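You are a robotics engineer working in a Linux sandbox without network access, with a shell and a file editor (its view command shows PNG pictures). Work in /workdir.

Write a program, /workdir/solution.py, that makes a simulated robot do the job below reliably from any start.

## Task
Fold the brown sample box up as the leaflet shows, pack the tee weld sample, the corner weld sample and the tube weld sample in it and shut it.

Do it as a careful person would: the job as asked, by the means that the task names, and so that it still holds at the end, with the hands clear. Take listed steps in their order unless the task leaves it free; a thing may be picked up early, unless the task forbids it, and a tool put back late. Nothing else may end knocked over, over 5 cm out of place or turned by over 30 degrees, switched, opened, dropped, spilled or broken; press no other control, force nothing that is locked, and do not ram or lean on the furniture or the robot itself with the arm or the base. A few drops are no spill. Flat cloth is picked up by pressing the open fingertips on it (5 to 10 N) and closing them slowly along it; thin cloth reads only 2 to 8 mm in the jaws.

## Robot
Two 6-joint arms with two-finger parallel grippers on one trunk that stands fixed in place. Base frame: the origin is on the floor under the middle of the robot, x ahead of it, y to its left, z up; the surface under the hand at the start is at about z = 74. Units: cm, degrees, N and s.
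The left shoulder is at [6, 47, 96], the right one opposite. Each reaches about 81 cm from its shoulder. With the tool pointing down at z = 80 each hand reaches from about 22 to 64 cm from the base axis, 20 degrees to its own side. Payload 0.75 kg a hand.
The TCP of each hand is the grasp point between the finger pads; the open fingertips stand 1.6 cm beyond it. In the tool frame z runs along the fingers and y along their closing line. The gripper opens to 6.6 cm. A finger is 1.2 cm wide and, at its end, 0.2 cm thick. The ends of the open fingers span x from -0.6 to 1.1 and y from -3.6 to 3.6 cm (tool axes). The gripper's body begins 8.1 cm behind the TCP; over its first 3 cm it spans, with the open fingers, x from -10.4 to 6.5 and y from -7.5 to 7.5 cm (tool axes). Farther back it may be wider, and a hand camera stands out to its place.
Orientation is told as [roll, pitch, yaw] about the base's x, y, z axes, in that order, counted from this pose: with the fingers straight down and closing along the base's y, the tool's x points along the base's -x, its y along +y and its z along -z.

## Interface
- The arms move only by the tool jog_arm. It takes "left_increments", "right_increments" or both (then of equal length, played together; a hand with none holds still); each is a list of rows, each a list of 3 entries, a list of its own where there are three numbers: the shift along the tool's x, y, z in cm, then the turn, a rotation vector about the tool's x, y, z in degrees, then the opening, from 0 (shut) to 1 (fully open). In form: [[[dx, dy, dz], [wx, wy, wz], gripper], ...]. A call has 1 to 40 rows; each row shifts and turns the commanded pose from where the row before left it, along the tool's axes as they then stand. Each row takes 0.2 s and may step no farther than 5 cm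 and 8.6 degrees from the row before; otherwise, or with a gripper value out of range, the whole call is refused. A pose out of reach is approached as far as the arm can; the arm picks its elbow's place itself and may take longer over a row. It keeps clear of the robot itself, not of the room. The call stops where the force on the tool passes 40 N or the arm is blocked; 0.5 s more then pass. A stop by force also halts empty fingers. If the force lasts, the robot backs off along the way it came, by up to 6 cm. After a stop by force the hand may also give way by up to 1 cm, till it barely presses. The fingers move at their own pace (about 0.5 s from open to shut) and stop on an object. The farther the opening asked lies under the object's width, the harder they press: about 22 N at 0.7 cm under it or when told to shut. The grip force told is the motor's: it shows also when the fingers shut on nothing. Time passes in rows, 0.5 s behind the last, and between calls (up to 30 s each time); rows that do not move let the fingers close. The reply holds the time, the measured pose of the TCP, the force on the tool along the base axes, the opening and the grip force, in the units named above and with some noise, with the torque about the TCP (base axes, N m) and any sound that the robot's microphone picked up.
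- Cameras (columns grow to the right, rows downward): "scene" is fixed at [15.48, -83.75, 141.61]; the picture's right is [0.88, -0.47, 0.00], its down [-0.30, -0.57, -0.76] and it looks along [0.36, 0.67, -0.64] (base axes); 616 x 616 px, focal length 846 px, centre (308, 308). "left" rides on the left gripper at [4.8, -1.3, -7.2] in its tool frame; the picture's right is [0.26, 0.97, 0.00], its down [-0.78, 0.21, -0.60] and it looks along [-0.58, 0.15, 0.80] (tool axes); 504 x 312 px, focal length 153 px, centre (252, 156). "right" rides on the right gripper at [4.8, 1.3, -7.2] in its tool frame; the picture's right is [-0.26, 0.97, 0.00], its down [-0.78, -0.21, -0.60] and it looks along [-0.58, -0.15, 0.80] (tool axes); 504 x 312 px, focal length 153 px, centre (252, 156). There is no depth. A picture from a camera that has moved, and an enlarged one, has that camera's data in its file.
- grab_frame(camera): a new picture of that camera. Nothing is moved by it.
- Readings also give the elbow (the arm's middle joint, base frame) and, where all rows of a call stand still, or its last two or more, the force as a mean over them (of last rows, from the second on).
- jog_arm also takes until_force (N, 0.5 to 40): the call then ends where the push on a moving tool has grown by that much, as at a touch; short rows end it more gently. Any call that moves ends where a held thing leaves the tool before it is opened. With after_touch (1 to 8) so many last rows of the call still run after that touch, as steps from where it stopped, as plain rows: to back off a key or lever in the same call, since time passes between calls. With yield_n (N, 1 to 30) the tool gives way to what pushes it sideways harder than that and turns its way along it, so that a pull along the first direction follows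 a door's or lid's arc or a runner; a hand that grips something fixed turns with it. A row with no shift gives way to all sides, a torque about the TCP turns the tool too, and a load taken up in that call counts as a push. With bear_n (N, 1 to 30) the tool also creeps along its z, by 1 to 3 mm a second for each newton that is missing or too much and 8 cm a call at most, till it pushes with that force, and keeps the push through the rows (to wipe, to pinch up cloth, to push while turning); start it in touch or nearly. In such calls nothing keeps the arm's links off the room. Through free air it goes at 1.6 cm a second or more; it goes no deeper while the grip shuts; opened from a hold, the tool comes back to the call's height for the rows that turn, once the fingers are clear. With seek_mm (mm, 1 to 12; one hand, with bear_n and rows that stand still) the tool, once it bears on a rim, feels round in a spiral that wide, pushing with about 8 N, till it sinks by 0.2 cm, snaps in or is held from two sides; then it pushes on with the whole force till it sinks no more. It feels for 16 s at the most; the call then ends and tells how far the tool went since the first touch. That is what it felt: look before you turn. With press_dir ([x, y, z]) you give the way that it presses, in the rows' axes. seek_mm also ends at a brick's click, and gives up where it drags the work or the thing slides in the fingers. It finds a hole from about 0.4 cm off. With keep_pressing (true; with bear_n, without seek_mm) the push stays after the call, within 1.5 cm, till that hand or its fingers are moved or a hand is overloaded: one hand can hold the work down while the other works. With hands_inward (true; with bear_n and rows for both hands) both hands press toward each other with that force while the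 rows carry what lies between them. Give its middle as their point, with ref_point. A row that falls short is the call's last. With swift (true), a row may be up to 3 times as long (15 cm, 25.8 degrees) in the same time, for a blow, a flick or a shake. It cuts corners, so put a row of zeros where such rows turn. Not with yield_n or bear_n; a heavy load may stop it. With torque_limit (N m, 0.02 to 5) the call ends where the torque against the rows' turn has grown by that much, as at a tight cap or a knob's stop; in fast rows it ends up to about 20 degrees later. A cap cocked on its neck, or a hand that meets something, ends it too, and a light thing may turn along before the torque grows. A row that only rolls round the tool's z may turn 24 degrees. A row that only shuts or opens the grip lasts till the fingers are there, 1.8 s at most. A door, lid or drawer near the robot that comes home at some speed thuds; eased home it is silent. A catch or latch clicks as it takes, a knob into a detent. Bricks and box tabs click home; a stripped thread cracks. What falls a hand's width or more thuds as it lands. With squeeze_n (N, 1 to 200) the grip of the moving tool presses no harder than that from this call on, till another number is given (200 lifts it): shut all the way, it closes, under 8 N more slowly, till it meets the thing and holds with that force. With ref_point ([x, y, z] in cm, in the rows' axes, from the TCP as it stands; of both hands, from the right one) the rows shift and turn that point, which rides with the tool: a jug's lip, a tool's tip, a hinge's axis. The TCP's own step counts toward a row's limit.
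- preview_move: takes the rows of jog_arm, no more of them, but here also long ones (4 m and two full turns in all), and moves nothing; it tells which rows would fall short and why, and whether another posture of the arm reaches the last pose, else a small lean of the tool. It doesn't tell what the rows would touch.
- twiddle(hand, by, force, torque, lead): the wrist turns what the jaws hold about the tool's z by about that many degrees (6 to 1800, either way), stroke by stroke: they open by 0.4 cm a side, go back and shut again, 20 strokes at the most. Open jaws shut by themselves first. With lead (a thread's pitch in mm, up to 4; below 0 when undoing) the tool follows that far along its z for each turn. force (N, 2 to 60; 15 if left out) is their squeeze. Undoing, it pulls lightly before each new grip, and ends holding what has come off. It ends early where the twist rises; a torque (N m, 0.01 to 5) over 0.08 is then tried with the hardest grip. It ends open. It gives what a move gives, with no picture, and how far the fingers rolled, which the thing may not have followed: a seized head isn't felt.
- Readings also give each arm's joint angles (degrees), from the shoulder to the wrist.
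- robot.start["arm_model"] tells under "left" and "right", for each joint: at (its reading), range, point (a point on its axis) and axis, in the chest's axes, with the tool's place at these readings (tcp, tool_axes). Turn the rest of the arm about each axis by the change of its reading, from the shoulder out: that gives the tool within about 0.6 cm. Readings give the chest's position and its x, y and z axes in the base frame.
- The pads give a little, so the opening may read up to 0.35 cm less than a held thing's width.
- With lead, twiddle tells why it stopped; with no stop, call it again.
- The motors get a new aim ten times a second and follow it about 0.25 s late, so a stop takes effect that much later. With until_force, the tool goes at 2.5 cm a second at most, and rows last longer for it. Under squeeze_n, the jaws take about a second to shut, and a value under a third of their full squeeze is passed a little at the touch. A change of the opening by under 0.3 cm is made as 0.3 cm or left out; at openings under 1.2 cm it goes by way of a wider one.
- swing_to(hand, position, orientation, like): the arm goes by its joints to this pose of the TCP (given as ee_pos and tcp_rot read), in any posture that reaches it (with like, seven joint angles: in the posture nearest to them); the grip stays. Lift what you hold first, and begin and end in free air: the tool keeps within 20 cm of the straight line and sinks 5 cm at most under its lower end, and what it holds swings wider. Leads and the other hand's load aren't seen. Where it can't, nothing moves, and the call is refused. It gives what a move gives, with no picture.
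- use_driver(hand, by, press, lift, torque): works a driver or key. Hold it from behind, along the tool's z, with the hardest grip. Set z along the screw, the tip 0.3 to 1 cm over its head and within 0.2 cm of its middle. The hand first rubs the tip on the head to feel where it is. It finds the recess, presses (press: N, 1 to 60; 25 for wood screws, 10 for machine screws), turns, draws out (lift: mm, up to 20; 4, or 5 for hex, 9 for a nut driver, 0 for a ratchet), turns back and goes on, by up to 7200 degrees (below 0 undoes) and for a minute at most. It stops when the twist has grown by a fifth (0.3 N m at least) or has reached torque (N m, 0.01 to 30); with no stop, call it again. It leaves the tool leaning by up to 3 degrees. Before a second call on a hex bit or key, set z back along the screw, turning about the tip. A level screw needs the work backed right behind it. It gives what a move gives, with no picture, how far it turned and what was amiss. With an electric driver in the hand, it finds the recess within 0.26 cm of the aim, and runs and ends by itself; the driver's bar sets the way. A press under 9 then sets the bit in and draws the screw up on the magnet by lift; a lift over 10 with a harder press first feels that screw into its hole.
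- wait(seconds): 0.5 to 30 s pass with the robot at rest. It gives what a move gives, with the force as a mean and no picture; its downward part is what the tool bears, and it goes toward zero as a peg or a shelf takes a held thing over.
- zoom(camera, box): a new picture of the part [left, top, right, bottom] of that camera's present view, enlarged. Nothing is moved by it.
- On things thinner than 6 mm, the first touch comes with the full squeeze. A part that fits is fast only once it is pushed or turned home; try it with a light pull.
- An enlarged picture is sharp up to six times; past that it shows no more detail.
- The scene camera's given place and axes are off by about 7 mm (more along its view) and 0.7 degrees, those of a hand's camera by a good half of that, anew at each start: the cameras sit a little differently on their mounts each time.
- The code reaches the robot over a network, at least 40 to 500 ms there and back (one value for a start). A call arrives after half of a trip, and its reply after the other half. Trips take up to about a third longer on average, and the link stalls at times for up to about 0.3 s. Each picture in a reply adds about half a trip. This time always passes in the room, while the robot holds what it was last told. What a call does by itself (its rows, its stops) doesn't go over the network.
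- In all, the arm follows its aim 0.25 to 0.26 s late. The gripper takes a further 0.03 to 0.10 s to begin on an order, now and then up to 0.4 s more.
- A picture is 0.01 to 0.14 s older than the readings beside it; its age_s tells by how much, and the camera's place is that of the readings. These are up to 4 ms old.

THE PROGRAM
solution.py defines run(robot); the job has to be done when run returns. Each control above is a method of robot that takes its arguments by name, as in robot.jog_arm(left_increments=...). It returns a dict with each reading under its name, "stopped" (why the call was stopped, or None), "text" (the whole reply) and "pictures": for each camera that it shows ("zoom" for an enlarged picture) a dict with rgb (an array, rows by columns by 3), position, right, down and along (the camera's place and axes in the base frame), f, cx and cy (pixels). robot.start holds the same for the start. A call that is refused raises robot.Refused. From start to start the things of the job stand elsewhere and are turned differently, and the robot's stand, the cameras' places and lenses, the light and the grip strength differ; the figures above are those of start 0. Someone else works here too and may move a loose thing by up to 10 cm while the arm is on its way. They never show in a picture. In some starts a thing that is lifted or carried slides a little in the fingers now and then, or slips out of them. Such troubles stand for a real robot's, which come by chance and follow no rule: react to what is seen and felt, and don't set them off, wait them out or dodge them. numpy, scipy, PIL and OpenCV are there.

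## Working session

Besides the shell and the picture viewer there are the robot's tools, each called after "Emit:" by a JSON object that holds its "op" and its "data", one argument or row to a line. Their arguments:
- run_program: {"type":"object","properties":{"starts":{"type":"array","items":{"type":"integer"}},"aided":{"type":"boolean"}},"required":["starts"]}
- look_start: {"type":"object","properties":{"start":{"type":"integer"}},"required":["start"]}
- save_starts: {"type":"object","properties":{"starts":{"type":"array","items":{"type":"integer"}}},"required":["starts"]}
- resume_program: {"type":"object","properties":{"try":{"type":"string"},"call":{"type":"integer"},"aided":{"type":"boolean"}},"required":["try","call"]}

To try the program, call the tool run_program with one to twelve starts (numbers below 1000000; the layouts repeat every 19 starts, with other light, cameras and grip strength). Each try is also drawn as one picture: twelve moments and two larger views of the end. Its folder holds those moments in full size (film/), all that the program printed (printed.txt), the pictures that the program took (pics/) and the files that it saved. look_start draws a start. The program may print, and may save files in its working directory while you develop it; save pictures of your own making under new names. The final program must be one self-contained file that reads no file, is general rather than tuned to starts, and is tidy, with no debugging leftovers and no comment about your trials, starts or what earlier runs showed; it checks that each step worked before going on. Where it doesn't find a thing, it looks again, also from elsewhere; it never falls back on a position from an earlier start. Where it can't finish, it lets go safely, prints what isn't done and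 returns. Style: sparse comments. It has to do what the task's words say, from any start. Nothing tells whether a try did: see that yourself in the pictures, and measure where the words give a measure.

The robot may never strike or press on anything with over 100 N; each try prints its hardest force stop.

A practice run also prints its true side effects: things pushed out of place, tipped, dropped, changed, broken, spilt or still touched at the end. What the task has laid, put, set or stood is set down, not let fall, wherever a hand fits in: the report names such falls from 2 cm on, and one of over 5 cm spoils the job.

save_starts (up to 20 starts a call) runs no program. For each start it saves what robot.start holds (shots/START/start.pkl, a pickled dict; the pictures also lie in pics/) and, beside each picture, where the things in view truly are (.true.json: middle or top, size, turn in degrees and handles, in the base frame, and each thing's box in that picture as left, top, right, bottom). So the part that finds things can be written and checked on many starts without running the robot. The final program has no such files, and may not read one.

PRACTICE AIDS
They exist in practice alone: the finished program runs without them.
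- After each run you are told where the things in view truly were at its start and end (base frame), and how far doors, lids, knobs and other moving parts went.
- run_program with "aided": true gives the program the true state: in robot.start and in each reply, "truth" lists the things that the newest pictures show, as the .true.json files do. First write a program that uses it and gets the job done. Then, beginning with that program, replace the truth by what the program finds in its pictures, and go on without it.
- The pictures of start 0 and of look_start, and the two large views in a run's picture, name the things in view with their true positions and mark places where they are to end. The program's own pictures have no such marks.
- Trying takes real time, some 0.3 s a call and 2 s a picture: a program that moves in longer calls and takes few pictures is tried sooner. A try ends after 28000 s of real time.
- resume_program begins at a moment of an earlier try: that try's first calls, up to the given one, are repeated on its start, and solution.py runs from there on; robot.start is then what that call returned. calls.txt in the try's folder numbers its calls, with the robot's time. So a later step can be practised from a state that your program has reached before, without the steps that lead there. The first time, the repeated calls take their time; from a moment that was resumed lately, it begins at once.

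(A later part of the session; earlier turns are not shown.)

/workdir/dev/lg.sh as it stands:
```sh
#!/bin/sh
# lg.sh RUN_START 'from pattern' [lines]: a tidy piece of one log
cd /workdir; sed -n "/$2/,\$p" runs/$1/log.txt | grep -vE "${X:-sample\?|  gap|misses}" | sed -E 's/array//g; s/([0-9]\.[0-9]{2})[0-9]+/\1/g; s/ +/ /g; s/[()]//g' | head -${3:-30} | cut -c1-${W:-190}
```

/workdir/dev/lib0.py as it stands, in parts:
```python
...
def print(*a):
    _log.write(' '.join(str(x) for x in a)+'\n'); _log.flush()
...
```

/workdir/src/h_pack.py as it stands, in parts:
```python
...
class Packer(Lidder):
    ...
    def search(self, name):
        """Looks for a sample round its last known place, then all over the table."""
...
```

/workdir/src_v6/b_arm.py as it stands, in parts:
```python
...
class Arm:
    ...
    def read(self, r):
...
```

```bash
cd /workdir && W=200 dev/lg.sh 104_start204 'CHECKPOINT pack_all' 24; echo ======; W=220 dev/lg.sh 104_start210 'CHECKPOINT fold_sides' 90
```

```text
CHECKPOINT pack_all #554 t=820 real 990
STEP shut the lid 0
share 2.57, 'right', 315, 20, -90, 180, -15
share 3.0, 'left', 180, -15, 90, 35, -50
 look #558 t=826 359/4 bw=41/41 lw=104/98 rw=104/97 fl=61/62 [ 35.1 -1.3 -33. ] err[ 0.1 0. -0. ]
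 snap #562 t=840 drawn bw=41/91 lid=0/63 lw=104/98 rw=104/97 fl=61/62 [ 35.1 -1.3 -33. ] err[-0.1 -0.5 -1. ]
 look #567 t=846 320/1 bw=85/91 lid=70/63 lw=104/98 rw=102/97 fl=61/62 [ 34.2 -1.5 -33.3] err[ 0. -0. -1.3]
 snap #568 t=846 ready bw=85/91 lid=70/63 lw=104/98 rw=102/97 fl=61/62 [ 34.2 -1.5 -33.3] err[ 0. -0. -1.3]
 snap #570 t=851 pushed [ 0.2 -0.22 -0.12] bw=85/84 lid=70/71 lw=104/98 rw=102/97 fl=61/106 [ 34.2 -1.5 -33.3] err[-0.3 -0. -1.3]
 snap #572 t=855 in [ 0.21 -0.39 -0.5 ] [0.47 0.92 0.98] bw=85/84 lid=70/75 lw=104/98 rw=102/97 fl=61/101 [ 34.2 -1.5 -33.3] err[-0.5 -0.1 -0.3]
 snap #575 t=859 down bw=85/85 lid=70/81 lw=104/97 rw=102/96 fl=61/101 [ 34.2 -1.5 -33.3] err[3.4 5.9 0.7] TILT 14
 look #580 t=867 51/493 bw=99/85 lid=68/81 lw=104/97 rw=102/96 fl=20/100 [ 33.4 -3.1 -31.3] err[2.7 4.4 2.7] TILT 14
 look #580 t=867 WIDE 278/118 bw=73/85 lid=80/81 lw=104/97 rw=101/96 fl=71/100 [ 30.7 -7.4 -35. ] err[-0. 0.1 -1. ] TILT 14
 look #580 t=867 38/456 bw=88/85 lid=94/81 lw=104/97 rw=102/96 fl=84/100 [ 34.4 -1.5 -30.4] err[3.7 6. 3.6] TILT 14
 look #580 t=867 WIDE 388/1 bw=84/85 lid=81/81 lw=104/97 rw=99/96 fl=70/100 base=12 [ 30.7 -7.5 -34.7] err[-0. -0. -0.7] TILT 14
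share 3.0, 'right', 0, 180, 10, 90, 210, 15, -70, 18
 look #584 t=878 133/354 bw=75/45 lid=83/42 lw=104/97 rw=99/96 fl=70/62 base=2 [ 30.9 -5.6 -37.7] err[-4.3 3.3 -0.7]
 look #584 t=878 WIDE 43/441 bw=82/45 lid=79/42 lw=104/97 rw=98/96 fl=70/62 base=12 [39.1 -0.9 9.7] err[ 3.9 8. 46.7]
 look #584 t=878 136/371 bw=76/45 lid=83/42 lw=104/97 rw=99/96 fl=70/62 base=2 [ 31. -5.8 -37.6] err[-4.2 3.1 -0.6]
 look #584 t=878 WIDE 62/469 bw=52/45 lid=78/42 lw=71/97 rw=72/96 fl=54/62 [38.9 -0.6 2.6] err[ 3.7 8.3 39.6]
TROUBLE shut the lid the box is not to be seen as it should be
 snap #585 t=878 bw=84/45 lid=81/42 lw=104/97 rw=99/96 fl=70/62 base=12 [ 30.7 -7.5 -34.7] err[-4.5 1.4 2.3]
 look #590 t=889 216/258 bw=78/45 lid=92/42 lw=104/97 rw=99/96 fl=70/62 [ 32.9 -6.9 -37.5] err[-2.3 2. -0.5]
 look #590 t=889 WIDE 48/480 bw=82/45 lid=84/42 lw=104/97 rw=99/96 fl=70/62 base=9 [36.8 -6.4 7.6] err[ 1.6 2.5 44.6]
======
CHECKPOINT fold_sides #215 t=360 real 459
drag {'left': [-6., 17.], 'right': [ 0., -3.]} [ 43.5 -0. -58. ]
 look #220 t=365 344/10 ls=96/92 rs=94/87 lfe=96/86 rfe=96/88 lbe=99/101 rbe=93 [ 37.4 -6. -44.6] err[-0.1 -0.6 -0.6]
 look #230 t=378 517/0 ls=97/92 rs=92/87 lfe=96/85 rfe=96/88 lbe=99/101 rbe=93 [ 43.7 -0.7 -55. ] err[-0.1 -0.7 -1. ]
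 dragged 8.55 1.01 7
STEP raise the front wall 0
share 1.64, 'left', -1, -1, 45, 330, 22, 0, 18
 look #234 t=383 434/2 ls=94/92 rs=89/87 lfe=96/85 rfe=95/88 lbe=98/101 rbe=93/93 [ 43.6 -0.7 -55.2] err[-0.2 -0.7 -1.2]
 snap #238 t=393 peak [ 0.18 -0.47 0.1 ] 22.8 ls=94/89 rs=89/87 lfe=96/90 rfe=95/90 lbe=98/101 rbe=93/93 fw=0/91 wt=0/2 [ 43.6 -0.7 -55.2] err[ 4.7 2.9 -2.2] TILT 92
 look #244 t=413 353/6 ls=93/89 rs=89/87 lfe=96/86 rfe=94/87 lbe=98/101 rbe=93/93 fw=54/51 wt=0/1 [ 43.9 -0.5 -55.1] err[-0.2 -0.5 -1.1]
CHECKPOINT raised #244 t=413 real 521
drag {'left': [-6., 17.], 'right': [-0., 3.]} [ 39.5 -2.5 -44. ]
 look #248 t=418 444/5 ls=92/89 rs=93/87 lfe=96/86 rfe=94 lbe=98/101 rbe=93/93 fw=53/51 wt=0/1 [ 44. -0.7 -54.2] err[-0.1 -0.7 -0.2]
 look #257 t=430 433/3 ls=92/89 rs=94/87 lfe=95/86 rfe=94 lbe=98/101 rbe=94/93 fw=50/49 wt=0/1 [ 39.3 -2.3 -47.1] err[-0.1 -0.6 -1.1]
 dragged 4.88 1.05 7
STEP lock the front wall 0
share 3.0, 'right', 270, 30, -45, 90, 30, -45
 look #261 t=433 311/5 ls=93/89 rs=94/87 lfe=95/86 rfe=94/87 lbe=96/101 rbe=94/93 fw=50/49 wt=0/1 [ 39.2 -2.1 -47.9] err[-0.2 -0.4 -1.9]
 look #266 t=439 305/7 ls=87/92 rs=94/92 lfe=95/88 rfe=94/88 lbe=97/101 rbe=94/93 fw=50/49 wt=0/1 [ 39.1 -1.9 -48.6] err[-0.1 -0.4 -1.6]
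share 1.00, 'right', Plane2.0, -1, -20,, -5, 3, 26, 90, 0
 look #270 t=443 388/3 ls=93/92 rs=94 lfe=95/88 rfe=94/88 lbe=98/101 rbe=94/93 fw=51/49 wt=0/1 [ 39.3 -2.1 -47.8] err[ 0.1 -0.6 -0.8]
 snap #275 t=453 up [ 0.26 -0.22 -0.08] ls=93/92 rs=94/92 lfe=95/105 rfe=94/106 lbe=98/94 rbe=94/93 fw=51/92 wt=0/25 iw=0/12 [ 39.4 -1.9 -47.8] err[ 0.1 -0.6 -1.8]
 snap #277 t=456 over [0.3 0.23 0.37] 0.05 ls=93/92 rs=94/92 lfe=95/90 rfe=94/90 lbe=98/93 rbe=94/93 fw=51/91 wt=0/62 iw=0/12 [ 39.4 -1.8 -47.8] err[ 0. -0.6 -1.8]
 snap #279 t=458 half [0.46 0.24 0.07] 0.01 ls=93/92 rs=94/92 lfe=95/90 rfe=94/90 lbe=98/93 rbe=94/93 fw=51/88 wt=0/98 iw=0/36 [ 39.4 -1.8 -47.8] err[ 0. -0.6 -1.8]
 STOP 280 stopped in row 4 right hand: the held thing left the tool; the commanded pose is now the measured one
 snap #282 t=462 down [ 0.39 0.09 -0.05] 0.17 ls=93/92 rs=94/92 lfe=95/89 rfe=94/89 lbe=98/93 rbe=94/93 fw=51/86 wt=0/81 iw=0/60 [ 39.4 -1.8 -47.8] err[-0. -0.6 -1.8]
 snap #284 t=465 closed 2.38 [ 0.13 0.33 -0.32] ls=93/92 rs=94/92 lfe=95/89 rfe=94/89 lbe=98/93 rbe=94/93 fw=51/87 wt=0/44 iw=0/110 [ 39.1 -1.8 -47.8] err[ 0.1 -0.6 0.2]
 look #289 t=477 360/2 ls=93/92 rs=95/92 lfe=95/88 rfe=94/88 lbe=98/93 rbe=93/93 fw=53/53 wt=86/42 iw=-2/48 [ 39. -1.7 -48.8] err[ 0.1 -0.6 -0.8]
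STEP lock the front wall 1
share 2.98, 'right', 90, 30, -45, 270, 30, 45
 look #294 t=484 413/12 ls=95/92 rs=96/92 lfe=95/88 rfe=94/88 lbe=94/93 rbe=91/93 fw=51/52 wt=87/42 iw=-1/48 [ 38.9 -1.6 -48.6] err[ 0.1 -0.6 -0.6]
 look #299 t=490 406/17 ls=96/92 rs=97/92 lfe=95/88 rfe=94 lbe=92/93 rbe=90/93 fw=51/52 wt=88/42 iw=-1/48 [ 39.1 -1.7 -48.2] err[ 0.2 -0.6 -1.2]
share 1.03, 'right', Plane2.0, -1, -20,, -5, 3, 26, 90, 0
 look #303 t=494 378/41 ls=96/92 rs=90/92 lfe=95/88 rfe=94/88 lbe=92/93 rbe=90/93 fw=57/52 wt=85/42 iw=-3/48 [ 39.1 -1.7 -48.3] err[ 0.2 -0.6 -1.3]
 snap #308 t=503 up [0.26 0.13 0.19] ls=96/92 rs=90/92 lfe=95/90 rfe=94/90 lbe=92/92 rbe=90/93 fw=57/91 wt=85/42 iw=-3/48 [ 39.1 -1.7 -48.3] err[ 0.1 -0.7 -1.3]
 snap #310 t=505 over [ 0.5 -0.19 -0.26] 0.05 ls=96/92 rs=90/92 lfe=95/89 rfe=94/89 lbe=92/87 rbe=90/93 fw=57/63 wt=85/59 iw=-3/62 [ 39.2 -1.6 -48.3] err[-0.1 -0.8 -3.3]
 snap #312 t=508 half [ 0.29 -0.08 0.49] 0.35 ls=96/92 rs=90/92 lfe=95/89 rfe=94/89 lbe=92/87 rbe=90/93 fw=57/74 wt=85/15 iw=-3/112 [ 39.2 -1.6 -48.3] err[-0.1 -0.8 -3.3]
 STOP 313 stopped in row 4 right hand: the held thing left the tool; the commanded pose is now the measured one
 snap #315 t=512 down [ 0.39 -0.28 -0.22] 0.27 ls=96/92 rs=90/92 lfe=95/89 rfe=94/89 lbe=92/87 rbe=90/93 fw=57/76 wt=85/23 iw=-3/86 [ 39.2 -1.6 -48.3] err[-0.1 -0.8 -3.3]
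 snap #317 t=514 closed 3.37 [ 0.22 0.25 -0.32] ls=96/92 rs=90/92 lfe=95/89 rfe=94/89 lbe=92/87 rbe=90/93 fw=57/73 wt=85/20 iw=-3/93 [ 39.1 -1.6 -48.3] err[-0. -0.8 -2.3]
 look #322 t=525 355/1 ls=96/92 rs=92/92 lfe=95/88 rfe=94/88 lbe=92/87 rbe=90/93 fw=52/53 wt=87/35 iw=-2/61 [ 39. -1.3 -46.8] err[ 0. -0.5 -0.8]
STEP lock the front wall 2
share 3.0, 'right', 315, 30, -45, 90, 15, 0
 look #327 t=533 394/42 ls=96/92 rs=95/92 lfe=95/88 rfe=95/88 lbe=92/87 rbe=93/93 fw=51/53 wt=91/35 iw=1/61 [ 38.8 -1.2 -46.9] err[-0.2 -0.4 -0.9]
 look #332 t=540 424/45 ls=89/92 rs=96/92 lfe=95 rfe=95/88 lbe=91/87 rbe=94/93 fw=50/52 wt=90/35 iw=-0/61 [ 38.7 -0.9 -47.4] err[-0.1 -0.4 -1.4]
share 0.56, 'right', Plane0.0, -1, -20,, -5, 3, 26, 30, 0
 look #336 t=544 361/32 ls=95/92 rs=93/92 lfe=95/88 rfe=95/88 lbe=90/87 rbe=94/93 fw=58/52 wt=90/35 iw=0/61 [ 38.8 -1. -47.6] err[-0. -0.5 -1.6]
 snap #341 t=552 up [0.05 0.05 0.13] ls=95/92 rs=93/92 lfe=95/90 rfe=95/90 lbe=90/85 rbe=94/93 fw=58/91 wt=90/35 iw=0/61 [ 38.7 -0.7 -47.6] err[-0.2 -0.2 -1.6]
 snap #343 t=555 over [ 0.27 -0.33 -0.18] 0.1 ls=95/92 rs=93/92 lfe=95/88 rfe=95/88 lbe=90/85 rbe=94/93 fw=58/58 wt=90/46 iw=0/62 [ 39. -0.5 -47.6] err[-0.4 -0.3 -4.6]
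 snap #345 t=558 half [ 0.25 -0.49 0.01] 0.35 ls=95/92 rs=93/92 lfe=95/89 rfe=95/89 lbe=90/85 rbe=94/93 fw=58/69 wt=90/23 iw=0/84 [ 39. -0.5 -47.6] err[-0.4 -0.3 -4.6]
 snap #347 t=560 down [0.15 0.09 0.27] 0.27 ls=95/92 rs=93/92 lfe=95/89 rfe=95/89 lbe=90/85 rbe=94/93 fw=58/83 wt=90/29 iw=0/86 [ 39. -0.5 -47.6] err[-0.4 -0.4 -4.6]
 snap #349 t=562 down [ 0.18 -0.18 -0.26] 0.13 ls=95/92 rs=93/92 lfe=95/89 rfe=95/89 lbe=90/85 rbe=94/93 fw=58/80 wt=90/36 iw=0/88 [ 39. -0.5 -47.6] err[-0.4 -0.4 -4.6]
 snap #351 t=565 closed 3.09 [ 0.1 0.39 -0.31] ls=95/92 rs=93/92 lfe=95/89 rfe=95/89 lbe=90/85 rbe=94/93 fw=58/76 wt=90/24 iw=0/105 [ 39. -0.5 -47.6] err[-0.4 -0.4 -3.6] TILT 1
 look #356 t=576 391/28 ls=95/92 rs=94/92 lfe=95 rfe=95/88 lbe=90/85 rbe=94/93 fw=53/53 wt=87/36 iw=0/61 [ 39.4 -0.7 -44.8] err[ 0. -0.6 -0.8]
STEP lock the front wall 3
share 2.88, 'right', 315, 30, -45, 270, 30, -45
 look #361 t=585 395/29 ls=93/92 rs=95/92 lfe=95/88 rfe=95/88 lbe=90/85 rbe=92/93 fw=51/53 wt=88/36 iw=0/61 [ 39.2 -0.5 -44.9] err[-0.2 -0.4 -0.9]
 look #366 t=592 416/48 ls=88/92 rs=95/92 lfe=95/88 rfe=95/88 lbe=90/85 rbe=90/93 fw=51/53 wt=91/36 iw=3/61 [ 39.1 -0.3 -45.3] err[-0.1 -0.4 -1.3]
share 1.41, 'right', Plane2.0, -1, -20,, -5, 3, 12, 60, 315
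 look #370 t=596 323/42 ls=90/92 rs=89/92 lfe=95 rfe=95/88 lbe=88/85 rbe=90/93 fw=57/53 wt=90/36 iw=3/61 [ 39.3 -0.4 -45.2] err[ 0.1 -0.5 -1.2]
 look #370 t=596 WIDE 323/41 ls=90/92 rs=89/92 lfe=95 rfe=95/88 lbe=89/85 rbe=90/93 fw=57/53 wt=90/36 iw=3/61 [ 39.3 -0.4 -45.2] err[ 0.1 -0.5 -1.2]
 look #370 t=596 347/27 ls=89/92 rs=91/92 lfe=95 rfe=95/88 lbe=87/85 rbe=90/93 fw=56/53 wt=90/36 iw=2/61 [ 39.3 -0.5 -44.9] err[ 0.1 -0.6 -0.9]
 snap #375 t=606 up [ 0.35 -0.09 -0.02] ls=89/92 rs=91/92 lfe=95 rfe=95/89 lbe=87/85 rbe=90/93 fw=56/86 wt=90/36 iw=2/61 [ 39.3 -0.2 -44.9] err[-0.1 -0.5 -1.9]
 snap #377 t=608 over [ 0.35 -0.07 -0.11] -0.2 ls=89/92 rs=91/92 lfe=95 rfe=95/89 lbe=87/85 rbe=90/93 fw=56/75 wt=90/57 iw=2/70 [ 39.4 -0.1 -44.9] err[-0.2 -0.5 -3.9]
 snap #379 t=610 half [ 0.21 -0.37 0.03] 0.45 ls=89/92 rs=91/92 lfe=95 rfe=95/89 lbe=87/85 rbe=90/93 fw=56/70 wt=90/17 iw=2/108 [ 39.5 -0.1 -44.9] err[-0.2 -0.5 -3.9]
 STOP 380 stopped in row 4 right hand: the held thing left the tool; the commanded pose is now the measured one
 snap #382 t=615 down [ 0.2 0.08 -0.23] -0.21 ls=89/92 rs=91/92 lfe=95 rfe=95/89 lbe=87/85 rbe=90/93 fw=56/85 wt=90/36 iw=2/105 [ 39.5 -0.1 -44.9] err[-0.2 -0.6 -3.9]
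 snap #384 t=618 closed 2.72 [-0.13 0.53 -0.33] ls=89/92 rs=91/92 lfe=95 rfe=95/89 lbe=87/85 rbe=90/93 fw=56/85 wt=90/28 iw=2/115 [ 39.3 -0.1 -44.9] err[ 0.1 -0.4 -0.9]
 look #389 t=629 400/1 ls=89/92 rs=94/92 lfe=95/88 rfe=95/88 lbe=87/85 rbe=90/93 fw=52/53 wt=86/34 iw=-1/59 [ 39.2 -0.2 -45.1] err[ 0. -0.6 -1.1]
STEP lock the front wall 4
share 2.90, 'right', 315, 30, -45, 135, 30, -45
 look #394 t=638 380/39 ls=89/92 rs=94/92 lfe=95/88 rfe=95/88 lbe=87/85 rbe=91/93 fw=50/52 wt=88/34 iw=0/59 [ 38.9 0.1 -45.3] err[-0.2 -0.4 -1.3]
 look #399 t=644 465/37 ls=87/92 rs=96/92 lfe=95 rfe=95/88 lbe=86/85 rbe=92/93 fw=50/52 wt=89/34 iw=0/59 [ 39.1 0. -45.1] err[-0.1 -0.5 -1.1]
share 1.43, 'right', Plane2.0, -1, -20,, -2, 4, 40, 30, 45
 look #403 t=648 337/15 ls=93/92 rs=91/92 lfe=95/88 rfe=95/88 lbe=86/85 rbe=92/93 fw=57/52 wt=85/34 iw=-2/59 [ 39.3 -0.1 -44.7] err[ 0.1 -0.6 -0.7]
 snap #408 t=657 up [0.21 0.03 0.04] ls=93/92 rs=91/92 lfe=95/90 rfe=95/90 lbe=86/85 rbe=92/93 fw=57/91 wt=85/34 iw=-2/59 [ 39.3 0.1 -44.7] err[ 0.1 -0.6 -0.7]
 snap #410 t=660 over [ 0.24 -0.34 -0.24] 0.08 ls=93/92 rs=91/92 lfe=95/89 rfe=95/89 lbe=86/85 rbe=92/93 fw=57/62 wt=85/46 iw=-2/66 [ 39.4 0.4 -44.7] err[-0.1 -0.4 -2.7]
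 snap #412 t=662 half [ 0.05 -0.47 0.09] 0.31 ls=93/92 rs=91/92 lfe=95/91 rfe=95/89 lbe=86/85 rbe=92/93 fw=57/72 wt=85/19 iw=-2/107 [ 39.4 0.4 -44.7] err[-0.1 -0.4 -2.7]
 STOP 413 stopped in row 4 right hand: the held thing left the tool; the commanded pose is now the measured one
 snap #415 t=666 down [-0.05 -0.12 -0.23] 0.0 ls=93/92 rs=91/92 lfe=95/89 rfe=95/89 lbe=86/85 rbe=92/93 fw=57/84 wt=85/53 iw=-2/87 [ 39.4 0.4 -44.7] err[-0.1 -0.5 -2.7]
 snap #417 t=669 closed 2.41 [-0.2 0.5 -0.35] ls=93/92 rs=91/92 lfe=95/89 rfe=95/89 lbe=86/85 rbe=92/93 fw=57/86 wt=85/32 iw=-2/116 [ 39.3 0.4 -44.7] err[ 0. -0.5 -1.7]
 look #422 t=680 340/0 ls=93/92 rs=95/92 lfe=95/88 rfe=95/88 lbe=86/85 rbe=92/93 fw=53/53 wt=88/34 iw=-0/61 [ 39.4 0.3 -43.9] err[ 0.1 -0.7 -0.9]
STEP lock the front wall 5
share 3.0, 'right', 135, 30, -45, 90, 15, 0
 look #427 t=687 333/24 ls=95/92 rs=99/92 lfe=95/88 rfe=94/88 lbe=85/85 rbe=92/93 fw=48/52 wt=91/34 iw=3/61 [ 39.3 0.4 -43.5] err[ 0.1 -0.8 -0.5]
 look #432 t=694 346/16 ls=95/92 rs=98/92 lfe=95/88 rfe=94/88 lbe=85/85 rbe=93/93 fw=49/52 wt=90/34 iw=3/61 [ 39.3 0.5 -43.3] err[ 0.1 -0.7 -0.3]
share 1.63, 'right', Plane2.0, -1, -20,, -2, 4, 40, 0, 90
 look #436 t=698 318/14 ls=94/92 rs=91/92 lfe=95/88 rfe=94/88 lbe=85/85 rbe=93/93 fw=57/52 wt=85/34 iw=-1/61 [ 39.4 0.6 -43.8] err[ 0.2 -0.6 -0.8]
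 snap #441 t=707 up [ 0.08 -0.05 0.01] ls=94/92 rs=91/92 lfe=95/90 rfe=94/90 lbe=85/85 rbe=93/93 fw=57/91 wt=85/34 iw=-1/61 [ 39.4 0.8 -43.8] err[ 0.1 -0.5 -0.8]
 snap #443 t=709 over [ 0.13 -0.51 -0.41] 0.13 ls=94/92 rs=91/92 lfe=95/88 rfe=94/88 lbe=85/85 rbe=93/93 fw=57/59 wt=85/46 iw=-1/69 [ 39.6 1. -43.8] err[ 0.1 -0.4 -2.8]
```

```bash
cd /workdir && sed -n 60,340p src/f_fold.py
```

```text
    def pick_edge(self, hand, plane, reach, angle, force):
        """Lifts a flat panel by friction on its cut edge, so that it stays off the table when let go. Gives the table's height."""
        arm, start = self.rig[hand], reach + 0.4
        self.go(**{hand: plane.finger(start, 1.3)}, free=True)
        for depth in (0.5, 0.9):
            self.go(**{hand: plane.finger(start, plane.floor - depth)}, step=0.5)
            table = plane.outer(self.box, arm)[1]
            if table > plane.floor - depth + 0.25:
                break
        depth = np.clip(arm.fk(arm.q + arm.give(arm.q, 5 * UP))[0][2] - arm.fk(arm.q)[0][2], 0.3, 0.65)
        self.go(**{hand: plane.finger(start - 0.6, table - depth, 8, SPAN - 1.2, (-force - 1, 0))}, rest=2)
        note('table', table, depth, 'edge', plane.outer(self.box, arm))
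        self.go(**{hand: plane.finger(start - 0.65, table + 0.6, 8, SPAN - 1.2, (-force - 1, 0))}, step=0.11, gently=True)
        way = [plane.finger(start - 0.6 - reach * (1 - cos(a)) - a / 150, table + reach * sin(a), 8, SPAN - 1.2, (-force * cos(a), 0))
               for a in np.linspace(14, angle, 6)]
        self.go(**{hand: way}, step=reach / 20, gently=True)
        peek(self, 'lifted')
        self.go(**{hand: [plane.finger(reach * cos(0.7 * angle) + 0.3, reach * sin(0.8 * angle)), plane.finger(reach + 0.6, 1.5)]}, step=0.8)
        return table

    def side_way(self, plane):
        steps = ((7, 0.5, 2), (14, 0.7, 3), (22, 0.85, 3), (32, 1, 3), (45, 1.2, 2.8), (60, 1.2, 2.2), (75, 1.1, 2))
        return plane.under_edge(HEIGHT, steps) + [plane.on_face(2.9, a, force) for a, force in ((90, 2), (105, 2), (120, 2), (135, 2.5), (150, 4))]

    def side_plan(self, s):
        return (plane_ways(self.side_way, [(s * SIDE_X, 0)], 90 - 90 * s, check=slice(1, None, 3), dislike=0.09),
                tip_holds([(-3 * s, 0), (-6 * s, 0)], 90 + 90 * s))

    def fold_side(self, s):
        """Folds a side well past upright and holds it there a while, so that it springs back to upright."""
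        hand, plane = self.set_up(*self.side_plan(s))
        name, way, peak, table = ('side', s), self.side_way(plane), 150, 0
        if self.box.angles[name] < 10:
            self.doubts = [any_angle(name, 0, 40)]
            table = self.pick_edge(hand, plane, HEIGHT, 42, min(5 + 2 * self.whim, 9))
            self.relook({name: 14})
            if self.box.angles[name] < 8:
                return
        self.doubts = [[{name: a, ('front ear', s): -20 * (a > 70), ('back ear', s): -20 * (a > 70)} for a in range(0, 121, 8)]]
        self.go(**{hand: way[1]}, step=0.6)
        self.go(**{hand: way[2:]}, step=0.5)
        for force in (6, 8, 10, 12, 14, 14, 14):
            u, z = plane.outer(self.box, self.rig[hand])
            angle = np.degrees(np.arctan2(z - table - HALF_CARD, u)) % 360
            if angle > peak - 2:
                break
            self.go(**{hand: plane.on_face(2.9, peak, force)}, rest=3)
        peek(self, 'peak', angle, force)
        self.go(**{hand: plane.on_face(2.9, peak, 3)})
        self.rig.wait(15)
        self.go(**{hand: [plane.on_face(3, a) for a in (130, 110, 90)] + [plane.finger(2, z) for z in (3.5, 7)]})
        self.relook(self.doubts[0][11])

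    def ear_way(self, name, flip, tilt):
        """The jaws take the corner between side and ear, turn with it and squeeze it flat. They rise, to keep the ear off the card."""
        way, radius, s, t = [], 2.7, name[1], PANELS[name].away[1]
        for a in (min(self.box.angles[name], -32) - 30, -25, 0, 25, 50, 75, 100, 120, 138, 152, 172 if t > 0 else 162):
            along, face = vec(-s * sin(a), t * cos(a), 0), vec(s * cos(a), t * sin(a), 0)
            on_ear = radius * along + np.interp(a, (0, 90, 172), (0.6, 0.5, 0.15)) * face
            on_side = vec(s * np.interp(a, (0, 60, 120, 172), (1.8, 1.3, 0.5, 0.15)), -t * radius, 0)
            across = on_ear - on_side
            towards = np.degrees(np.arctan2(-across[0] * s * t, across[1] * s * t))
            push = -face * resistance(3.4, max(a, 0), radius) * (a < 110)
            way.append((vec(s * SIDE_X, t * EAR_Y, np.interp(a, (-25, 75), (1.1, 2.3))) + (on_ear + on_side) / 2, tool(towards + 90 - 90 * flip, tilt, towards),
                        min(1, length(across) / SPAN), push))
        return [(way[0][0] + UP * 4, *way[0][1:])] + way

    def ear_plan(self, name):
        s = name[1]
        return (Ways(partial(self.ear_way, name), lambda flip, tilt: (15 - tilt) / 20, FLIPS, (15, 8, 0), check=slice(1, None, 2)),
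                tip_holds([(-6 * s, 0), (-6 * s, -9), (-6 * s, 12)], 90 + 90 * s))

    def fold_ear(self, name):
        hand, *kind = self.set_up(*self.ear_plan(name))
        way = self.ear_way(name, *kind)
        self.doubts = [any_angle(name, -32, 112)]
        self.go(**{hand: way[1]}, free=True)
        self.go(**{hand: way[2:] + [(None, None, 0)] * (name[0] == 'back ear')}, step=0.6, rest=2)
        peek(self, 'flat', self.rig[hand].gap, self.tip(hand) - way[-1][0])
        folded = self.rig[hand].gap > 0.4 and length(self.tip(hand) - way[-1][0]) < 2
        back = [(p, R, grip, NO_PUSH) for p, R, grip, _ in way[-3:-8:-1]]
        self.go(**{hand: back + [(back[-1][0] + UP * 4,)]}, step=1.2)
        self.relook({name: 96 if folded else 0})
        if not folded:
            self.box = self.box.bent({name: min(self.box.angles[name], 30)})

    def right_way(self, s, facing, lean, towards):
        R = tool(facing, lean, 90 - 90 * s + towards)
        return [(vec(s * (SIDE_X + u), 0, z), R, 0, vec(-s * force, 0, 0)) for u, z, force in ((3, 6, 0), (3, 3, 0), (0, 3, 1), (2.5, 3, 0), (2.5, 7, 0))]

    def right_plan(self):
        return *(Ways(partial(self.right_way, s), lambda facing, lean, towards: (lean == 15) * 0.3 - abs(sin(facing)) * 0.3,
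                      range(0, 360, 45), (15, 30), (-45, 0, 45), check=slice(1, 3)) for s in SIDES), True

    def right_sides(self):
        """Pushes both sides upright at once, so that their edges stop the front wall."""
        plan = self.right_plan()
        hand, *kinds = self.agree(*plan)
        ways = {h: ways.way(*kind) for h, ways, kind in zip((hand, OTHER[hand]), plan, kinds)}
        self.let_go()
        self.hover(**{h: way[0] for h, way in ways.items()})
        self.doubts = [any_angle('front', 32, 96)]
        self.relook()
        self.go(**{h: way[1] for h, way in ways.items()}, free=True)
        self.go(**{h: way[2:] for h, way in ways.items()}, step=0.6)
        self.doubts = [any_angle(('side', s), 70, 102) for s in SIDES]
        self.relook()

    def tilt_way(self, name, s, flip, lean):
        """The jaws hold a side and rear the base up about the crease of the front or back wall. Should they slip, the ear stops them."""
        t, crease = PANELS[name].away[1], PANELS[name].pivot
        p, R = vec(s * SIDE_X, 4.2 * t, 2.1), tool(90 * flip, lean, -90 * t)
        way = [(crease + A @ (p - crease), A @ R, 0, vec(0, t * along, -down))
               for A, along, down in zip(rx(-t * TILT_STEPS), (0, 0, 2, 1.5, 0), (0, 0, 7, 7, 2))]
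        return [(p + vec(0, -t, z), R, 0.45, NO_PUSH) for z in (7, 0)] + way

    def tilt_plan(self, name):
        crease, card = PANELS[name].pivot, self.box.local(self.box.spots())
        card = card[card @ PANELS[name].away < 0] - crease
        return Ways(partial(self.tilt_way, name), lambda s, flip, lean: abs(lean - 35) / 20, SIDES, FLIPS, (50, 45, 40, 35, 30),
                    card=crease + card @ rx(PANELS[name].away[1] * np.r_[0, 0, TILT_STEPS])), WATCHES

    def raise_wall(self, name):
        """Creases the front or back wall against the table; it comes up when the base is set down again."""
        hand, *kind = self.set_up(*self.tilt_plan(name))
        way, self.doubts = self.tilt_way(name, *kind), [STANCES if name == 'back' else any_angle(name, 0, 72)]
        self.go(**{hand: [way[1], (*way[2][:2], 0.45)]}, free=True)
        self.go(**{hand: way[2]}, rest=4)
        self.go(**{hand: way[3:]}, spin=4)
        peek(self, 'peak', self.tip(hand) - way[-1][0], self.rig.reply[hand + '_grip_force'])
        self.rig.wait(10)
        self.go(**{hand: [(*point[:3], NO_PUSH) for point in way[:1:-1]]}, step=1.2, spin=4, rest=2)
        self.go(**{hand: [(None, None, 0.45), (), (), way[1], way[0]]})
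        self.relook({name: 44})

    def roll_way(self, plane):
        """One finger leads the inner wall over and slips off its edge; the other keeps the front wall just short of upright."""
        def lead(front, bent, at, lean, slack, push):
            top, slope = min(0.85 * bent, 90), front + bent
            u, z = (HEIGHT * bearing(front) + 0.68 * bearing(front + top) + at * bearing(slope) + HALF_CARD * bearing(slope - 90))[:2]
            gap = (HALF_CARD - u * sin(front) + z * cos(front)) / sin(front + lean) + slack + (4.2 - z) * max(cos(front + lean), 0)
            return plane.finger(u, z + HALF_CARD, lean, np.clip(gap, 0, SPAN), push, outer=False)

        front, bent = self.box.angles['front'], min(self.box.angles['top'] + self.box.angles['inner'], 100)
        if bent < 62:
            way = [lead(f, max(b, bent), *rest) for f, b, *rest in (
                (min(front, 50) - 10, 0, 2.7, 32, 1.5, (0, 0)), (70, 12, 2.7, 32, 1.5, (-0.7, 0)), (90, 35, 2.7, 32, 1.5, (-1.5, -0.5)),
                (91, 55, 2.9, 30, 1.2, (-1.2, -1)), (89, 70, 2.6, 28, 1.3, (-0.5, -2.5)), (85, 84, 2.5, 25, 1.1, (0.5, -3.5)))]
        else:  # the top is creased already, so the outer finger has to stand the wall up
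            way = [plane.finger(2.7 * cos(a) + HALF_CARD, 2.7 * sin(a), 44, gap, (-force, 0))
                   for a, gap, force in ((min(front, 55) - 10, SPAN, 0), (70, SPAN, 2), (88, SPAN, 4), (88, 5.4, 4))]
            way += [lead(89, bent, 2.5, 36, 0.2, (-3, -1)), lead(88, bent + 15, 2.5, 28, 0.4, (-1.5, -3.5))]
        way += [lead(f, max(b, bent + 22), *rest) for f, b, *rest in (
            (85, 102, 2.3, 18, 0.9, (0.5, -4.5)), (86, 120, 2.5, 10, 0.6, (0.5, -5)),
            (88, 138, 2.8, 2, 0.3, (0.5, -5)), (89, 145, 3.3, -4, 0.2, (0.5, -4)))]
        p, R, grip, _ = way[0]
        way[:0] = [(p + plane.vector(2.2, z), R, grip, NO_PUSH) for z in (5, 0.5)]
        return way + [plane.finger(u, z + plane.floor, -4, gap, push, outer=False) for u, z, gap, push in (
            (-2.85, 0.5, 3.2, (0, -3)), (-0.85, 0.7, 0.9, (-1.5, 0)), (-0.85, 0.7, 0.9, (0, -30)))]

    def roll_plan(self):
        return (plane_ways(self.roll_way, [(x, -WALL_Y) for x in (2, 0, -2)], -90, check=[0, 1, 4, 6, 8, 10, 12, 14]),
                tip_holds([(-2, 4), (2, 4), (-5, 3), (5, 3)], 90))

    def roll_front(self):
        """Rolls the front wall over the ears, pinches it and presses the tabs into their slots."""
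        hand, plane = self.set_up(*self.roll_plan())
        way, arm = self.roll_way(plane)[:-1], self.rig[hand]
        self.doubts = [FRONT_STANCES]
        self.go(**{hand: way[1]}, free=True)
        self.go(**{hand: way[2:5]}, step=0.5, spin=4)
        peek(self, 'up', self.tip(hand) - way[4][0])
        self.go(**{hand: way[5:8]}, step=0.5, spin=4)
        peek(self, 'over', self.tip(hand) - way[7][0], arm.gap - way[7][2] * SPAN)
        self.go(**{hand: way[8:-3]}, step=0.4, spin=4)
        peek(self, 'half', self.tip(hand) - way[-4][0], arm.gap - way[-4][2] * SPAN)
        self.go(**{hand: way[-3:-1]}, step=0.4, spin=4)
        for _ in range(3):
            high = self.tip(hand)[2] - way[-2][0][2]
            peek(self, 'down', self.tip(hand) - way[-2][0], arm.gap - way[-2][2] * SPAN)
            if high < 0.25:
                break
            if high > 2:
                raise Trouble('the inner wall does not go down')
            self.go(**{hand: (self.box.local(arm.goal[0]) - UP * min(high, 0.6),)}, step=0.3)
        self.rig.heard = ''
        self.go(**{hand: [way[-1], (None, None, 0)]}, step=0.15, rest=1)
        peek(self, 'closed', arm.gap, self.tip(hand) - way[-1][0])
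        for force in (20, 28, 30, 30):
            if self.rig.heard.count('click') < 2 and 0.55 < arm.gap < 2.2:
                self.go(**{hand: (None, None, None, (0, 0, -force))}, rest=5)
        p = self.tip(hand)
        self.go(**{hand: [(p, None, None, NO_PUSH), (None, None, 0.6), (p + UP * 7,)]})
        if 'click' in self.rig.heard:
            self.box, self.locked, self.doubts = self.box.bent(TRAY), [*TRAY, *EARS], []
        else:
            self.rig.wait(8)
        self.relook()

    def drag_way(self, place, hand, spot, facing):
        """A fingertip, pressed on the card, goes along with it to a place."""
        R = self.box.axes.T @ tool(facing, 20, 110 * self.rig[hand].side)
        points = [self.box.local(self.box.towards(place, t).world(spot + UP * (2 * HALF_CARD + lowest(R)))) for t in np.linspace(0, 1, 7)]
        return [(p, R, 0, (0.3 * d / max(length(d), 0.01) - UP) * self.press) for p, d in zip(points, np.gradient(points, axis=0))]

    def stroke(self, place):
        """The fingertips' ways for one drag to a place: with both hands or, if the blank need not turn, with one. Or None."""
        spots, options = [vec(*spot, 0) for name, some in DRAG_SPOTS.items() if self.box.angles.get(name, 0) < 10 for spot in some], []
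        for h in HANDS:
            ways = Ways(partial(self.drag_way, place, h), lambda spot, facing: abs(facing) / 200, spots, (0, 60, -60, 120, -120), check=slice(0, None, 2))
            kinds, bodies, margins = self.postures(h, ways)
            margins = np.minimum(margins, apart(bodies[:, 0, 0], self.card_balls(above=1)))
            options.append([(h, ways.kinds[k], b, min(m, 3), ways.cost[k]) for k, b, m in zip(kinds, bodies, margins) if m > 0])
        best, choice = -np.inf, ()
        for left, right in product(*options):
            spread = length(left[1][0] - right[1][0])
            bonus = min(spread, 24) / 6 - left[4] - right[4]
            if spread > 11 and min(left[3], right[3]) + bonus > best:
                least = min(left[3], right[3], apart(left[2], right[2]).min())
                if least > 0.3 and least + bonus > best:
                    best, choice = least + bonus, (left, right)
        if not choice and abs(wrap(place[2] - self.box.place[2])) < 1:
            choice = sorted(options[0] + options[1], key=lambda o: o[4] - o[3] + length(o[1][0] - MIDDLE) / 5)[:1]
        return {h: self.drag_way(place, h, *kind) for h, kind, *_ in choice}

    def drag_stops(self, place):
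        """The places by which the blank gets to a place without touching the leaflet: straight, or turning where there is room."""
        def leeway(box):
            return min(apart(self.card_balls(box), self.leaflet), 2 * self.inland(box.world(MIDDLE)) - 12)

        best, goal = (np.inf, None), Box(place, self.box.angles)
        least, ends = min(leeway(self.box), leeway(goal), 2) - 0.3, [box.world(MIDDLE) for box in (self.box, goal)]
        for shift in sorted(product(range(-9, 10, 3), range(-9, 10, 3), [0]), key=length):
            middle = ends[1] + shift
            turning = [centred(middle, box.place[2]).bent(box.angles) for box in (self.box, goal)]
            for boxes in ([self.box, goal], [self.box, *turning, goal])[int(length(ends[1] - ends[0]) > 10):]:
                if all(leeway(a.towards(b.place, t)) > least for a, b in zip(boxes, boxes[1:]) for t in np.linspace(0, 1, 13)):
                    return [b.place for a, b in zip(boxes, boxes[1:]) if a.off(b.place) > 1]
        raise Trouble('there is no room to turn the blank')

    def drag(self, place):
        """One stroke of the blank's way to a place."""
        stop = (self.drag_stops(place) or [place])[0]
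        turn_left = abs(wrap(stop[2] - self.box.place[2]))
        stops = [self.box.towards(stop, 1 / parts).place for parts in np.ceil(turn_left / 65 + 0.01) + np.arange(3)]
        for stop_now in stops + [centred(Box(stop).world(MIDDLE), self.box.place[2]).place]:
            ways = self.stroke(stop_now)
            if ways:
                break
        else:
            raise Trouble('the hands cannot drag the blank')
        note('drag', {h: w[0][0][:2] for h, w in ways.items()}, stop_now)
        self.let_go()
        self.hover(**{h: (ways[h][0][0] + UP * 6, *ways[h][0][1:]) if h in ways else self.local_aside(h) for h in HANDS})
        if self.relook() > 2:
            raise Trouble('the blank has moved')
        self.go(**{h: (way[0][0] + UP,) for h, way in ways.items()}, free=True)
        self.go(**{h: [way[0][:3], (None, None, None, -self.press * UP)] for h, way in ways.items()}, step=0.5)
        self.go(**ways, step=0.9)
        for _ in range(3):
            misses = {h: (self.box.world(way[-1][0]) - self.rig[h].pose()[0]) * [1, 1, 0] for h, way in ways.items()}
            note('  misses', *misses.values())
            if max(map(length, misses.values())) > 0.3:
                self.rig.move({h: [(self.rig[h].goal[0] + miss,)] for h, miss in misses.items()}, step=0.8)
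        self.go(**{h: [(self.tip(h) + UP * z, None, None, -force * UP) for z, force in ((0, self.press), (1, 0), (8, 0))] for h in ways})
        wanted, self.box = self.box.off(stop_now), Box(stop_now, self.box.angles)
        if self.relook() > 0.6 * wanted:
            self.press = min(self.press + 2, 12)
        note('  dragged', wanted, self.box.off(stop_now), self.press)

    def local_aside(self, hand):
        p, R, grip = self.aside(hand)
        return self.box.local(p), self.box.axes.T @ R, grip
```

```bash
cd /workdir && cat > dev/x30.py <<'EOF'
import re,sys,glob
for pat in sys.argv[1:]:
  for d in sorted(glob.glob('runs/%s_*'%pat)):
    try: L=open(d+'/log.txt').read().split('\n')
    except: continue
    idx=[i for i,l in enumerate(L) if l.startswith('STEP lock the front')]
    for n,i in enumerate(idx[:2]):
        j=idx[n+1] if n+1<len(idx) else next((k for k in range(i,len(L)) if 'CHECKPOINT' in L[k]),len(L))
        seg=L[i:j]; out=[]
        def tr(l,k):
            m=re.search(r' %s=[-0-9]+/([-0-9]+)'%k,l); return m.group(1) if m else '?'
        looks=[l for l in seg if l.startswith('  look')]
        if looks: out.append('before %s,%s'%(tr(looks[0],'ls'),tr(looks[0],'rs')))
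        for l in seg:
            m=re.search(r't=\d+ (half|down|closed) ',l)
            if m:
                if m.group(1)=='half': out.append('sides %s,%s'%(tr(l,'ls'),tr(l,'rs')))
                out.append('%s %s/%s/%s'%(m.group(1)[0],tr(l,'fw'),tr(l,'wt'),tr(l,'iw')))
            if 'STOP' in l: out.append('S')
            if 'click' in l: out.append('CLICK')
        pl=[re.search(r"'(\w+)', Plane\((.*?)\)",l) for l in seg if 'Plane' in l]
        print(d[5:].replace('start',''),n,pl[0].group(1)[0]+pl[0].group(2).replace(' ','') if pl else '',' '.join(out))
EOF
python3 dev/x30.py 094 095 098 099 104 | cut -c1-150
```

```text
Traceback (most recent call last):
  File "/workdir/dev/x30.py", line 22, in <module>
    print(d[5:].replace('start',''),n,pl[0].group(1)[0]+pl[0].group(2).replace(' ','') if pl else '',' '.join(out))
                                      ^^^^^^^^^^^
AttributeError: 'NoneType' object has no attribute 'group'
```

```bash
cd /workdir && cat src/c_box.py | sed -n 1,70p
```

```text
# ---------------------------------------------------------------- the box

TABLE = 74.0
HALF_CARD = 0.15
SIDE_X, SIDE_END, EAR_Y, WALL_Y, HEIGHT = 9.15, 13.05, 5.32, 5.65, 3.91
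TOP_Y, INNER_Y, INNER_END = 9.56, 10.24, 13.81
WING_X, WING_END, FLAP_Y, FLAP_END = 8.77, 11.83, 19.87, 22.9
MIDDLE = vec(0, 4, 0)


def mirrored(half):
    return half + [(-x, y) for x, y in half[::-1]]


def blank_panels():
    """Per panel: parent, direction away from its crease, the crease's distance, outline on the flat blank."""
    panels = {
        'base': (None, (0, -1), -WALL_Y, mirrored([(SIDE_X, -WALL_Y), (SIDE_X, WALL_Y)])),
        'front': ('base', (0, -1), WALL_Y, mirrored([(9.27, -TOP_Y), (9.27, -6.18), (SIDE_X, -WALL_Y)])),
        'top': ('front', (0, -1), TOP_Y, mirrored([(8.85, -INNER_Y), (8.85, -TOP_Y)])),
        'inner': ('top', (0, -1), INNER_Y, mirrored([(8.56, -INNER_END), (8.85, -INNER_Y)])),
        'back': (None, (0, 1), WALL_Y, mirrored([(SIDE_X, WALL_Y), (SIDE_X, TOP_Y)])),
        'lid': ('back', (0, 1), TOP_Y, mirrored([(WING_X, TOP_Y), (WING_X, FLAP_Y)])),
        'flap': ('lid', (0, 1), FLAP_Y, mirrored([(8.2, FLAP_Y), (7.08, FLAP_END)]))}
    for s in (1, -1):
        for name, parent, away, crease, outline in (
                ('side', 'base', (s, 0), SIDE_X, [(SIDE_X, -5.33), (SIDE_END, -5.33), (SIDE_END, 5.33), (SIDE_X, 5.33)]),
                ('front ear', ('side', s), (0, -1), EAR_Y,
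                 [(9.47, -10.27), (11.82, -10.27), (12.85, -8.28), (12.85, -EAR_Y), (9.47, -EAR_Y)]),
                ('back ear', ('side', s), (0, 1), EAR_Y, [(9.48, EAR_Y), (12.85, EAR_Y), (12.85, 7.95), (11.87, 9.9), (9.48, 9.9)]),
                ('tab', 'inner', None, 0, [(3.46, -14.11), (6.57, -14.11), (6.75, -INNER_END), (3.29, -INNER_END)]),
                ('wing', 'lid', (s, 0), WING_X, [(WING_X, 10.15), (9.35, 10.3), (9.97, 10.71), (10.61, 11.42), (11.23, 12.32),
                                                 (WING_END, 13.56), (WING_END, 17.94), (WING_X, 19.13)])):
            panels[name, s] = (parent, away, crease, [(s * x, y) for x, y in outline][::s])
    return panels


class Panel:
    def __init__(self, parent, away, crease, outline):
        self.parent, self.away = parent, away and vec(*away, 0)
        self.pivot = away and self.away * crease + UP * HALF_CARD
        self.corners = np.c_[outline, np.full(len(outline), HALF_CARD)]
        sides = np.roll(self.corners, -1, 0) - self.corners
        self.normals = np.array([unit(np.cross(d, UP)) for d in sides])
        counts = (np.linalg.norm(sides, axis=1) / 0.4).astype(int)
        self.rim = np.array([a + d * (i + 0.5) / n for a, d, n in zip(self.corners, sides, counts) for i in range(n)])
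        self.rim_normals = np.repeat(self.normals, counts, 0)
        middle = self.corners.mean(0)
        self.spots = np.r_[self.rim[::4], (self.rim[::10] + middle) / 2, [middle]]

    def holds(self, points):
        return (points @ self.normals.T < (self.corners * self.normals).sum(1)).all(-1)


PANELS = {name: Panel(*data) for name, data in blank_panels().items()}
CREASES = [name for name, panel in PANELS.items() if panel.away is not None]


class Box:
    """Place (x, y, yaw) and crease angles. Its own axes: X along the long side, Y towards the lid.
    The angles of the base and the back wall both count from the table, about the crease between them."""

    def __init__(self, place, angles=()):
        self.place = np.array(place, float)
        self.angles = {**dict.fromkeys(CREASES, 0.), **dict(angles)}
        self.origin, self.axes = vec(*self.place[:2], TABLE), rz(self.place[2])

    def bent(self, angles):
        return Box(self.place, {**self.angles, **angles})
```

```bash
cd /workdir && python3 - <<'EOF'
s=open('dev/x30.py').read()
s=s.replace("pl=[re.search(r\"'(\\w+)', Plane\\((.*?)\\)\",l) for l in seg if 'Plane' in l]","pl=[m for m in (re.search(r\"'(\\w+)', Plane\\((.*?)\\),\",l) for l in seg if 'Plane' in l) if m]")
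open('dev/x30.py','w').write(s)
EOF
python3 dev/x30.py 095 098 099 104 | cut -c1-150
```

```text
095_39 0  before 90,84 sides 92,90 h 91/73/44 d 91/92/42
095_39 1  before 92,87
095_43 0  before 90,86
095_43 1  before 92,91 sides 92,91 h 87/87/8 d 80/93/8
095_45 0  before 90,85
095_45 1  before 92,92 sides 92,92 h 92/87/8 d 92/88/8
095_46 0  before 90,85 sides 92,89 h 91/74/40 S d 91/94/45 c 91/96/57 S
095_46 1  before 92,88 sides 92,89 h 87/90/51 d 89/98/59 c 89/91/67 S
095_47 0  before 90,85 sides 92,91 h 91/99/30 d 91/98/54 c 91/97/56 S
095_47 1  before 92,91
095_49 0  before 89,85 sides 92,92 h 91/96/24 S d 91/99/48 c 91/98/55 S
095_49 1  before 92,92 sides 92,92 h 88/97/46 d 88/96/60 c 91/84/75 S
095_55 0  before 90,86
095_55 1  before 92,91 sides 92,91 h 92/86/8 d 92/88/7
095_56 0  before 90,86 sides 92,90 h 91/78/31
095_56 1  before 92,88 sides 92,90 h 90/98/33 d 90/98/52 c 90/98/56 S
098_57 0  before 90,85 sides 92,91 h 88/98/40 d 88/98/44
098_57 1  before 91,91 sides 90,92 h 75/58/44 d 83/79/52 c 85/19/120
098_58 0  before 90,85 sides 91,90 h 88/98/34 d 88/98/45 d 88/98/44 c 90/70/110 CLICK
098_59 0  before 89,87 sides 92,90 h 88/99/28 d 89/98/41
098_59 1  before 92,88 sides 92,90 h 89/97/18 S
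098_60 0  before 90,86 sides 90,90 h 78/3/2 d 87/2/1 c 90/1/1
098_60 1  before 89,89
098_61 0  before 80,84 sides 92,91 h 88/96/36 d 88/97/46
098_61 1  before 81,91 sides 81,92 h 67/57/48 d 81/56/47 d 85/51/56 d 84/61/56 c 81/59/59
098_62 0  before 89,85 sides 92,92 h 87/93/44 d 89/97/46 c 90/69/111 CLICK
098_63 0  before 89,85 sides 92,92 h 88/99/40 d 88/98/43 c 90/70/110 CLICK
098_65 0  before 89,83 sides 92,90 h 88/98/35 S d 88/98/46 c 90/70/110 CLICK
098_67 0  before 90,88 sides 92,92 h 88/99/34
098_67 1  before 92,92 sides 92,92 h 70/55/16 d 85/52/16 c 88/13/7
098_68 0  before 90,83 sides 92,92 h 88/95/41 d 88/98/46 c 90/70/110 CLICK
099_69 0  before 90,86 sides 90,90 h 88/98/34 d 88/98/48
099_69 1  before 90,89 sides 91,90 h 88/95/45 d 88/98/46 c 90/70/110 CLICK
099_70 0  before 90,86 sides 90,91 h 88/98/41 d 88/98/47 c 90/69/111 CLICK
099_71 0  before 89,86 sides 90,92 h 88/98/36 S d 88/96/45 c 90/69/111 CLICK
099_72 0  before 90,85 sides 90,91 h 88/98/35 S d 87/89/50 c 90/70/110 CLICK
099_73 0  before 90,85 sides 92,90 h 89/99/32 d 89/98/43 c 90/70/110 CLICK
099_74 0  before 89,83 sides 92,90 h 88/98/35 d 88/98/44 c 90/70/110 CLICK
099_75 0  before 89,84 sides 92,90 h 87/98/28
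099_75 1  before 92,89 sides 92,92 h 88/99/35 d 88/98/42 c 90/70/110 CLICK
099_76 0  before 90,85 sides 92,89 h 88/94/29 d 90/98/42 c 91/69/111 CLICK
099_77 0  before 90,85 sides 92,92 h 89/99/32 d 90/99/42 d 91/98/42 c 90/70/111 CLICK
099_78 0  before 88,87 sides 92,92 h 88/98/33 d 89/98/46
099_78 1  before 89,92 sides 92,92 h 87/94/41 d 88/98/44 c 91/69/108 CLICK
099_79 0  before 90,85 sides 92,92 h 88/98/35 d 88/98/43 c 90/69/111 CLICK
099_80 0  before 90,86 sides 92,92 h 88/99/38 S d 88/98/47 c 90/70/110 CLICK
104_200 0  before 90,84 sides 92,92 h 87/93/38 d 88/96/48 c 90/71/109 CLICK
104_201 0  before 90,83 sides 92,90 h 88/98/36 d 88/93/55 c 90/70/110 CLICK
104_202 0  before 90,85 sides 92,90 h 88/98/34 S d 88/96/46 c 90/70/110 CLICK
104_203 0  before 90,86 sides 91,92 h 88/99/34 d 88/98/45 c 90/69/111 CLICK
104_204 0  before 90,86 sides 92,92 h 88/99/37 S d 88/96/46 c 90/70/110 CLICK
104_205 0  before 90,86 sides 91,90 h 88/98/36 d 88/98/44 c 90/70/110 CLICK
104_206 0  before 90,85 sides 92,92 h 89/99/35 d 89/98/42 c 91/70/110 CLICK
104_207 0  before 89,81 sides 91,90 h 88/98/31 d 88/98/43 c 90/70/110 CLICK
104_208 0  before 90,85 sides 92,92 h 88/99/30 d 88/98/44 c 90/70/110 CLICK
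104_209 0  before 86,83 sides 90,90 h 88/98/31 d 88/98/43 c 90/70/110 CLICK
104_210 0  before 89,87 sides 92,92 h 88/98/36 S d 86/81/60 c 87/44/110
104_210 1  before 92,92 sides 92,92 h 74/15/112 S d 76/23/86 c 73/20/93
104_211 0  before 90,83 sides 91,90 h 88/98/35 d 88/98/43 c 90/70/110 CLICK
```

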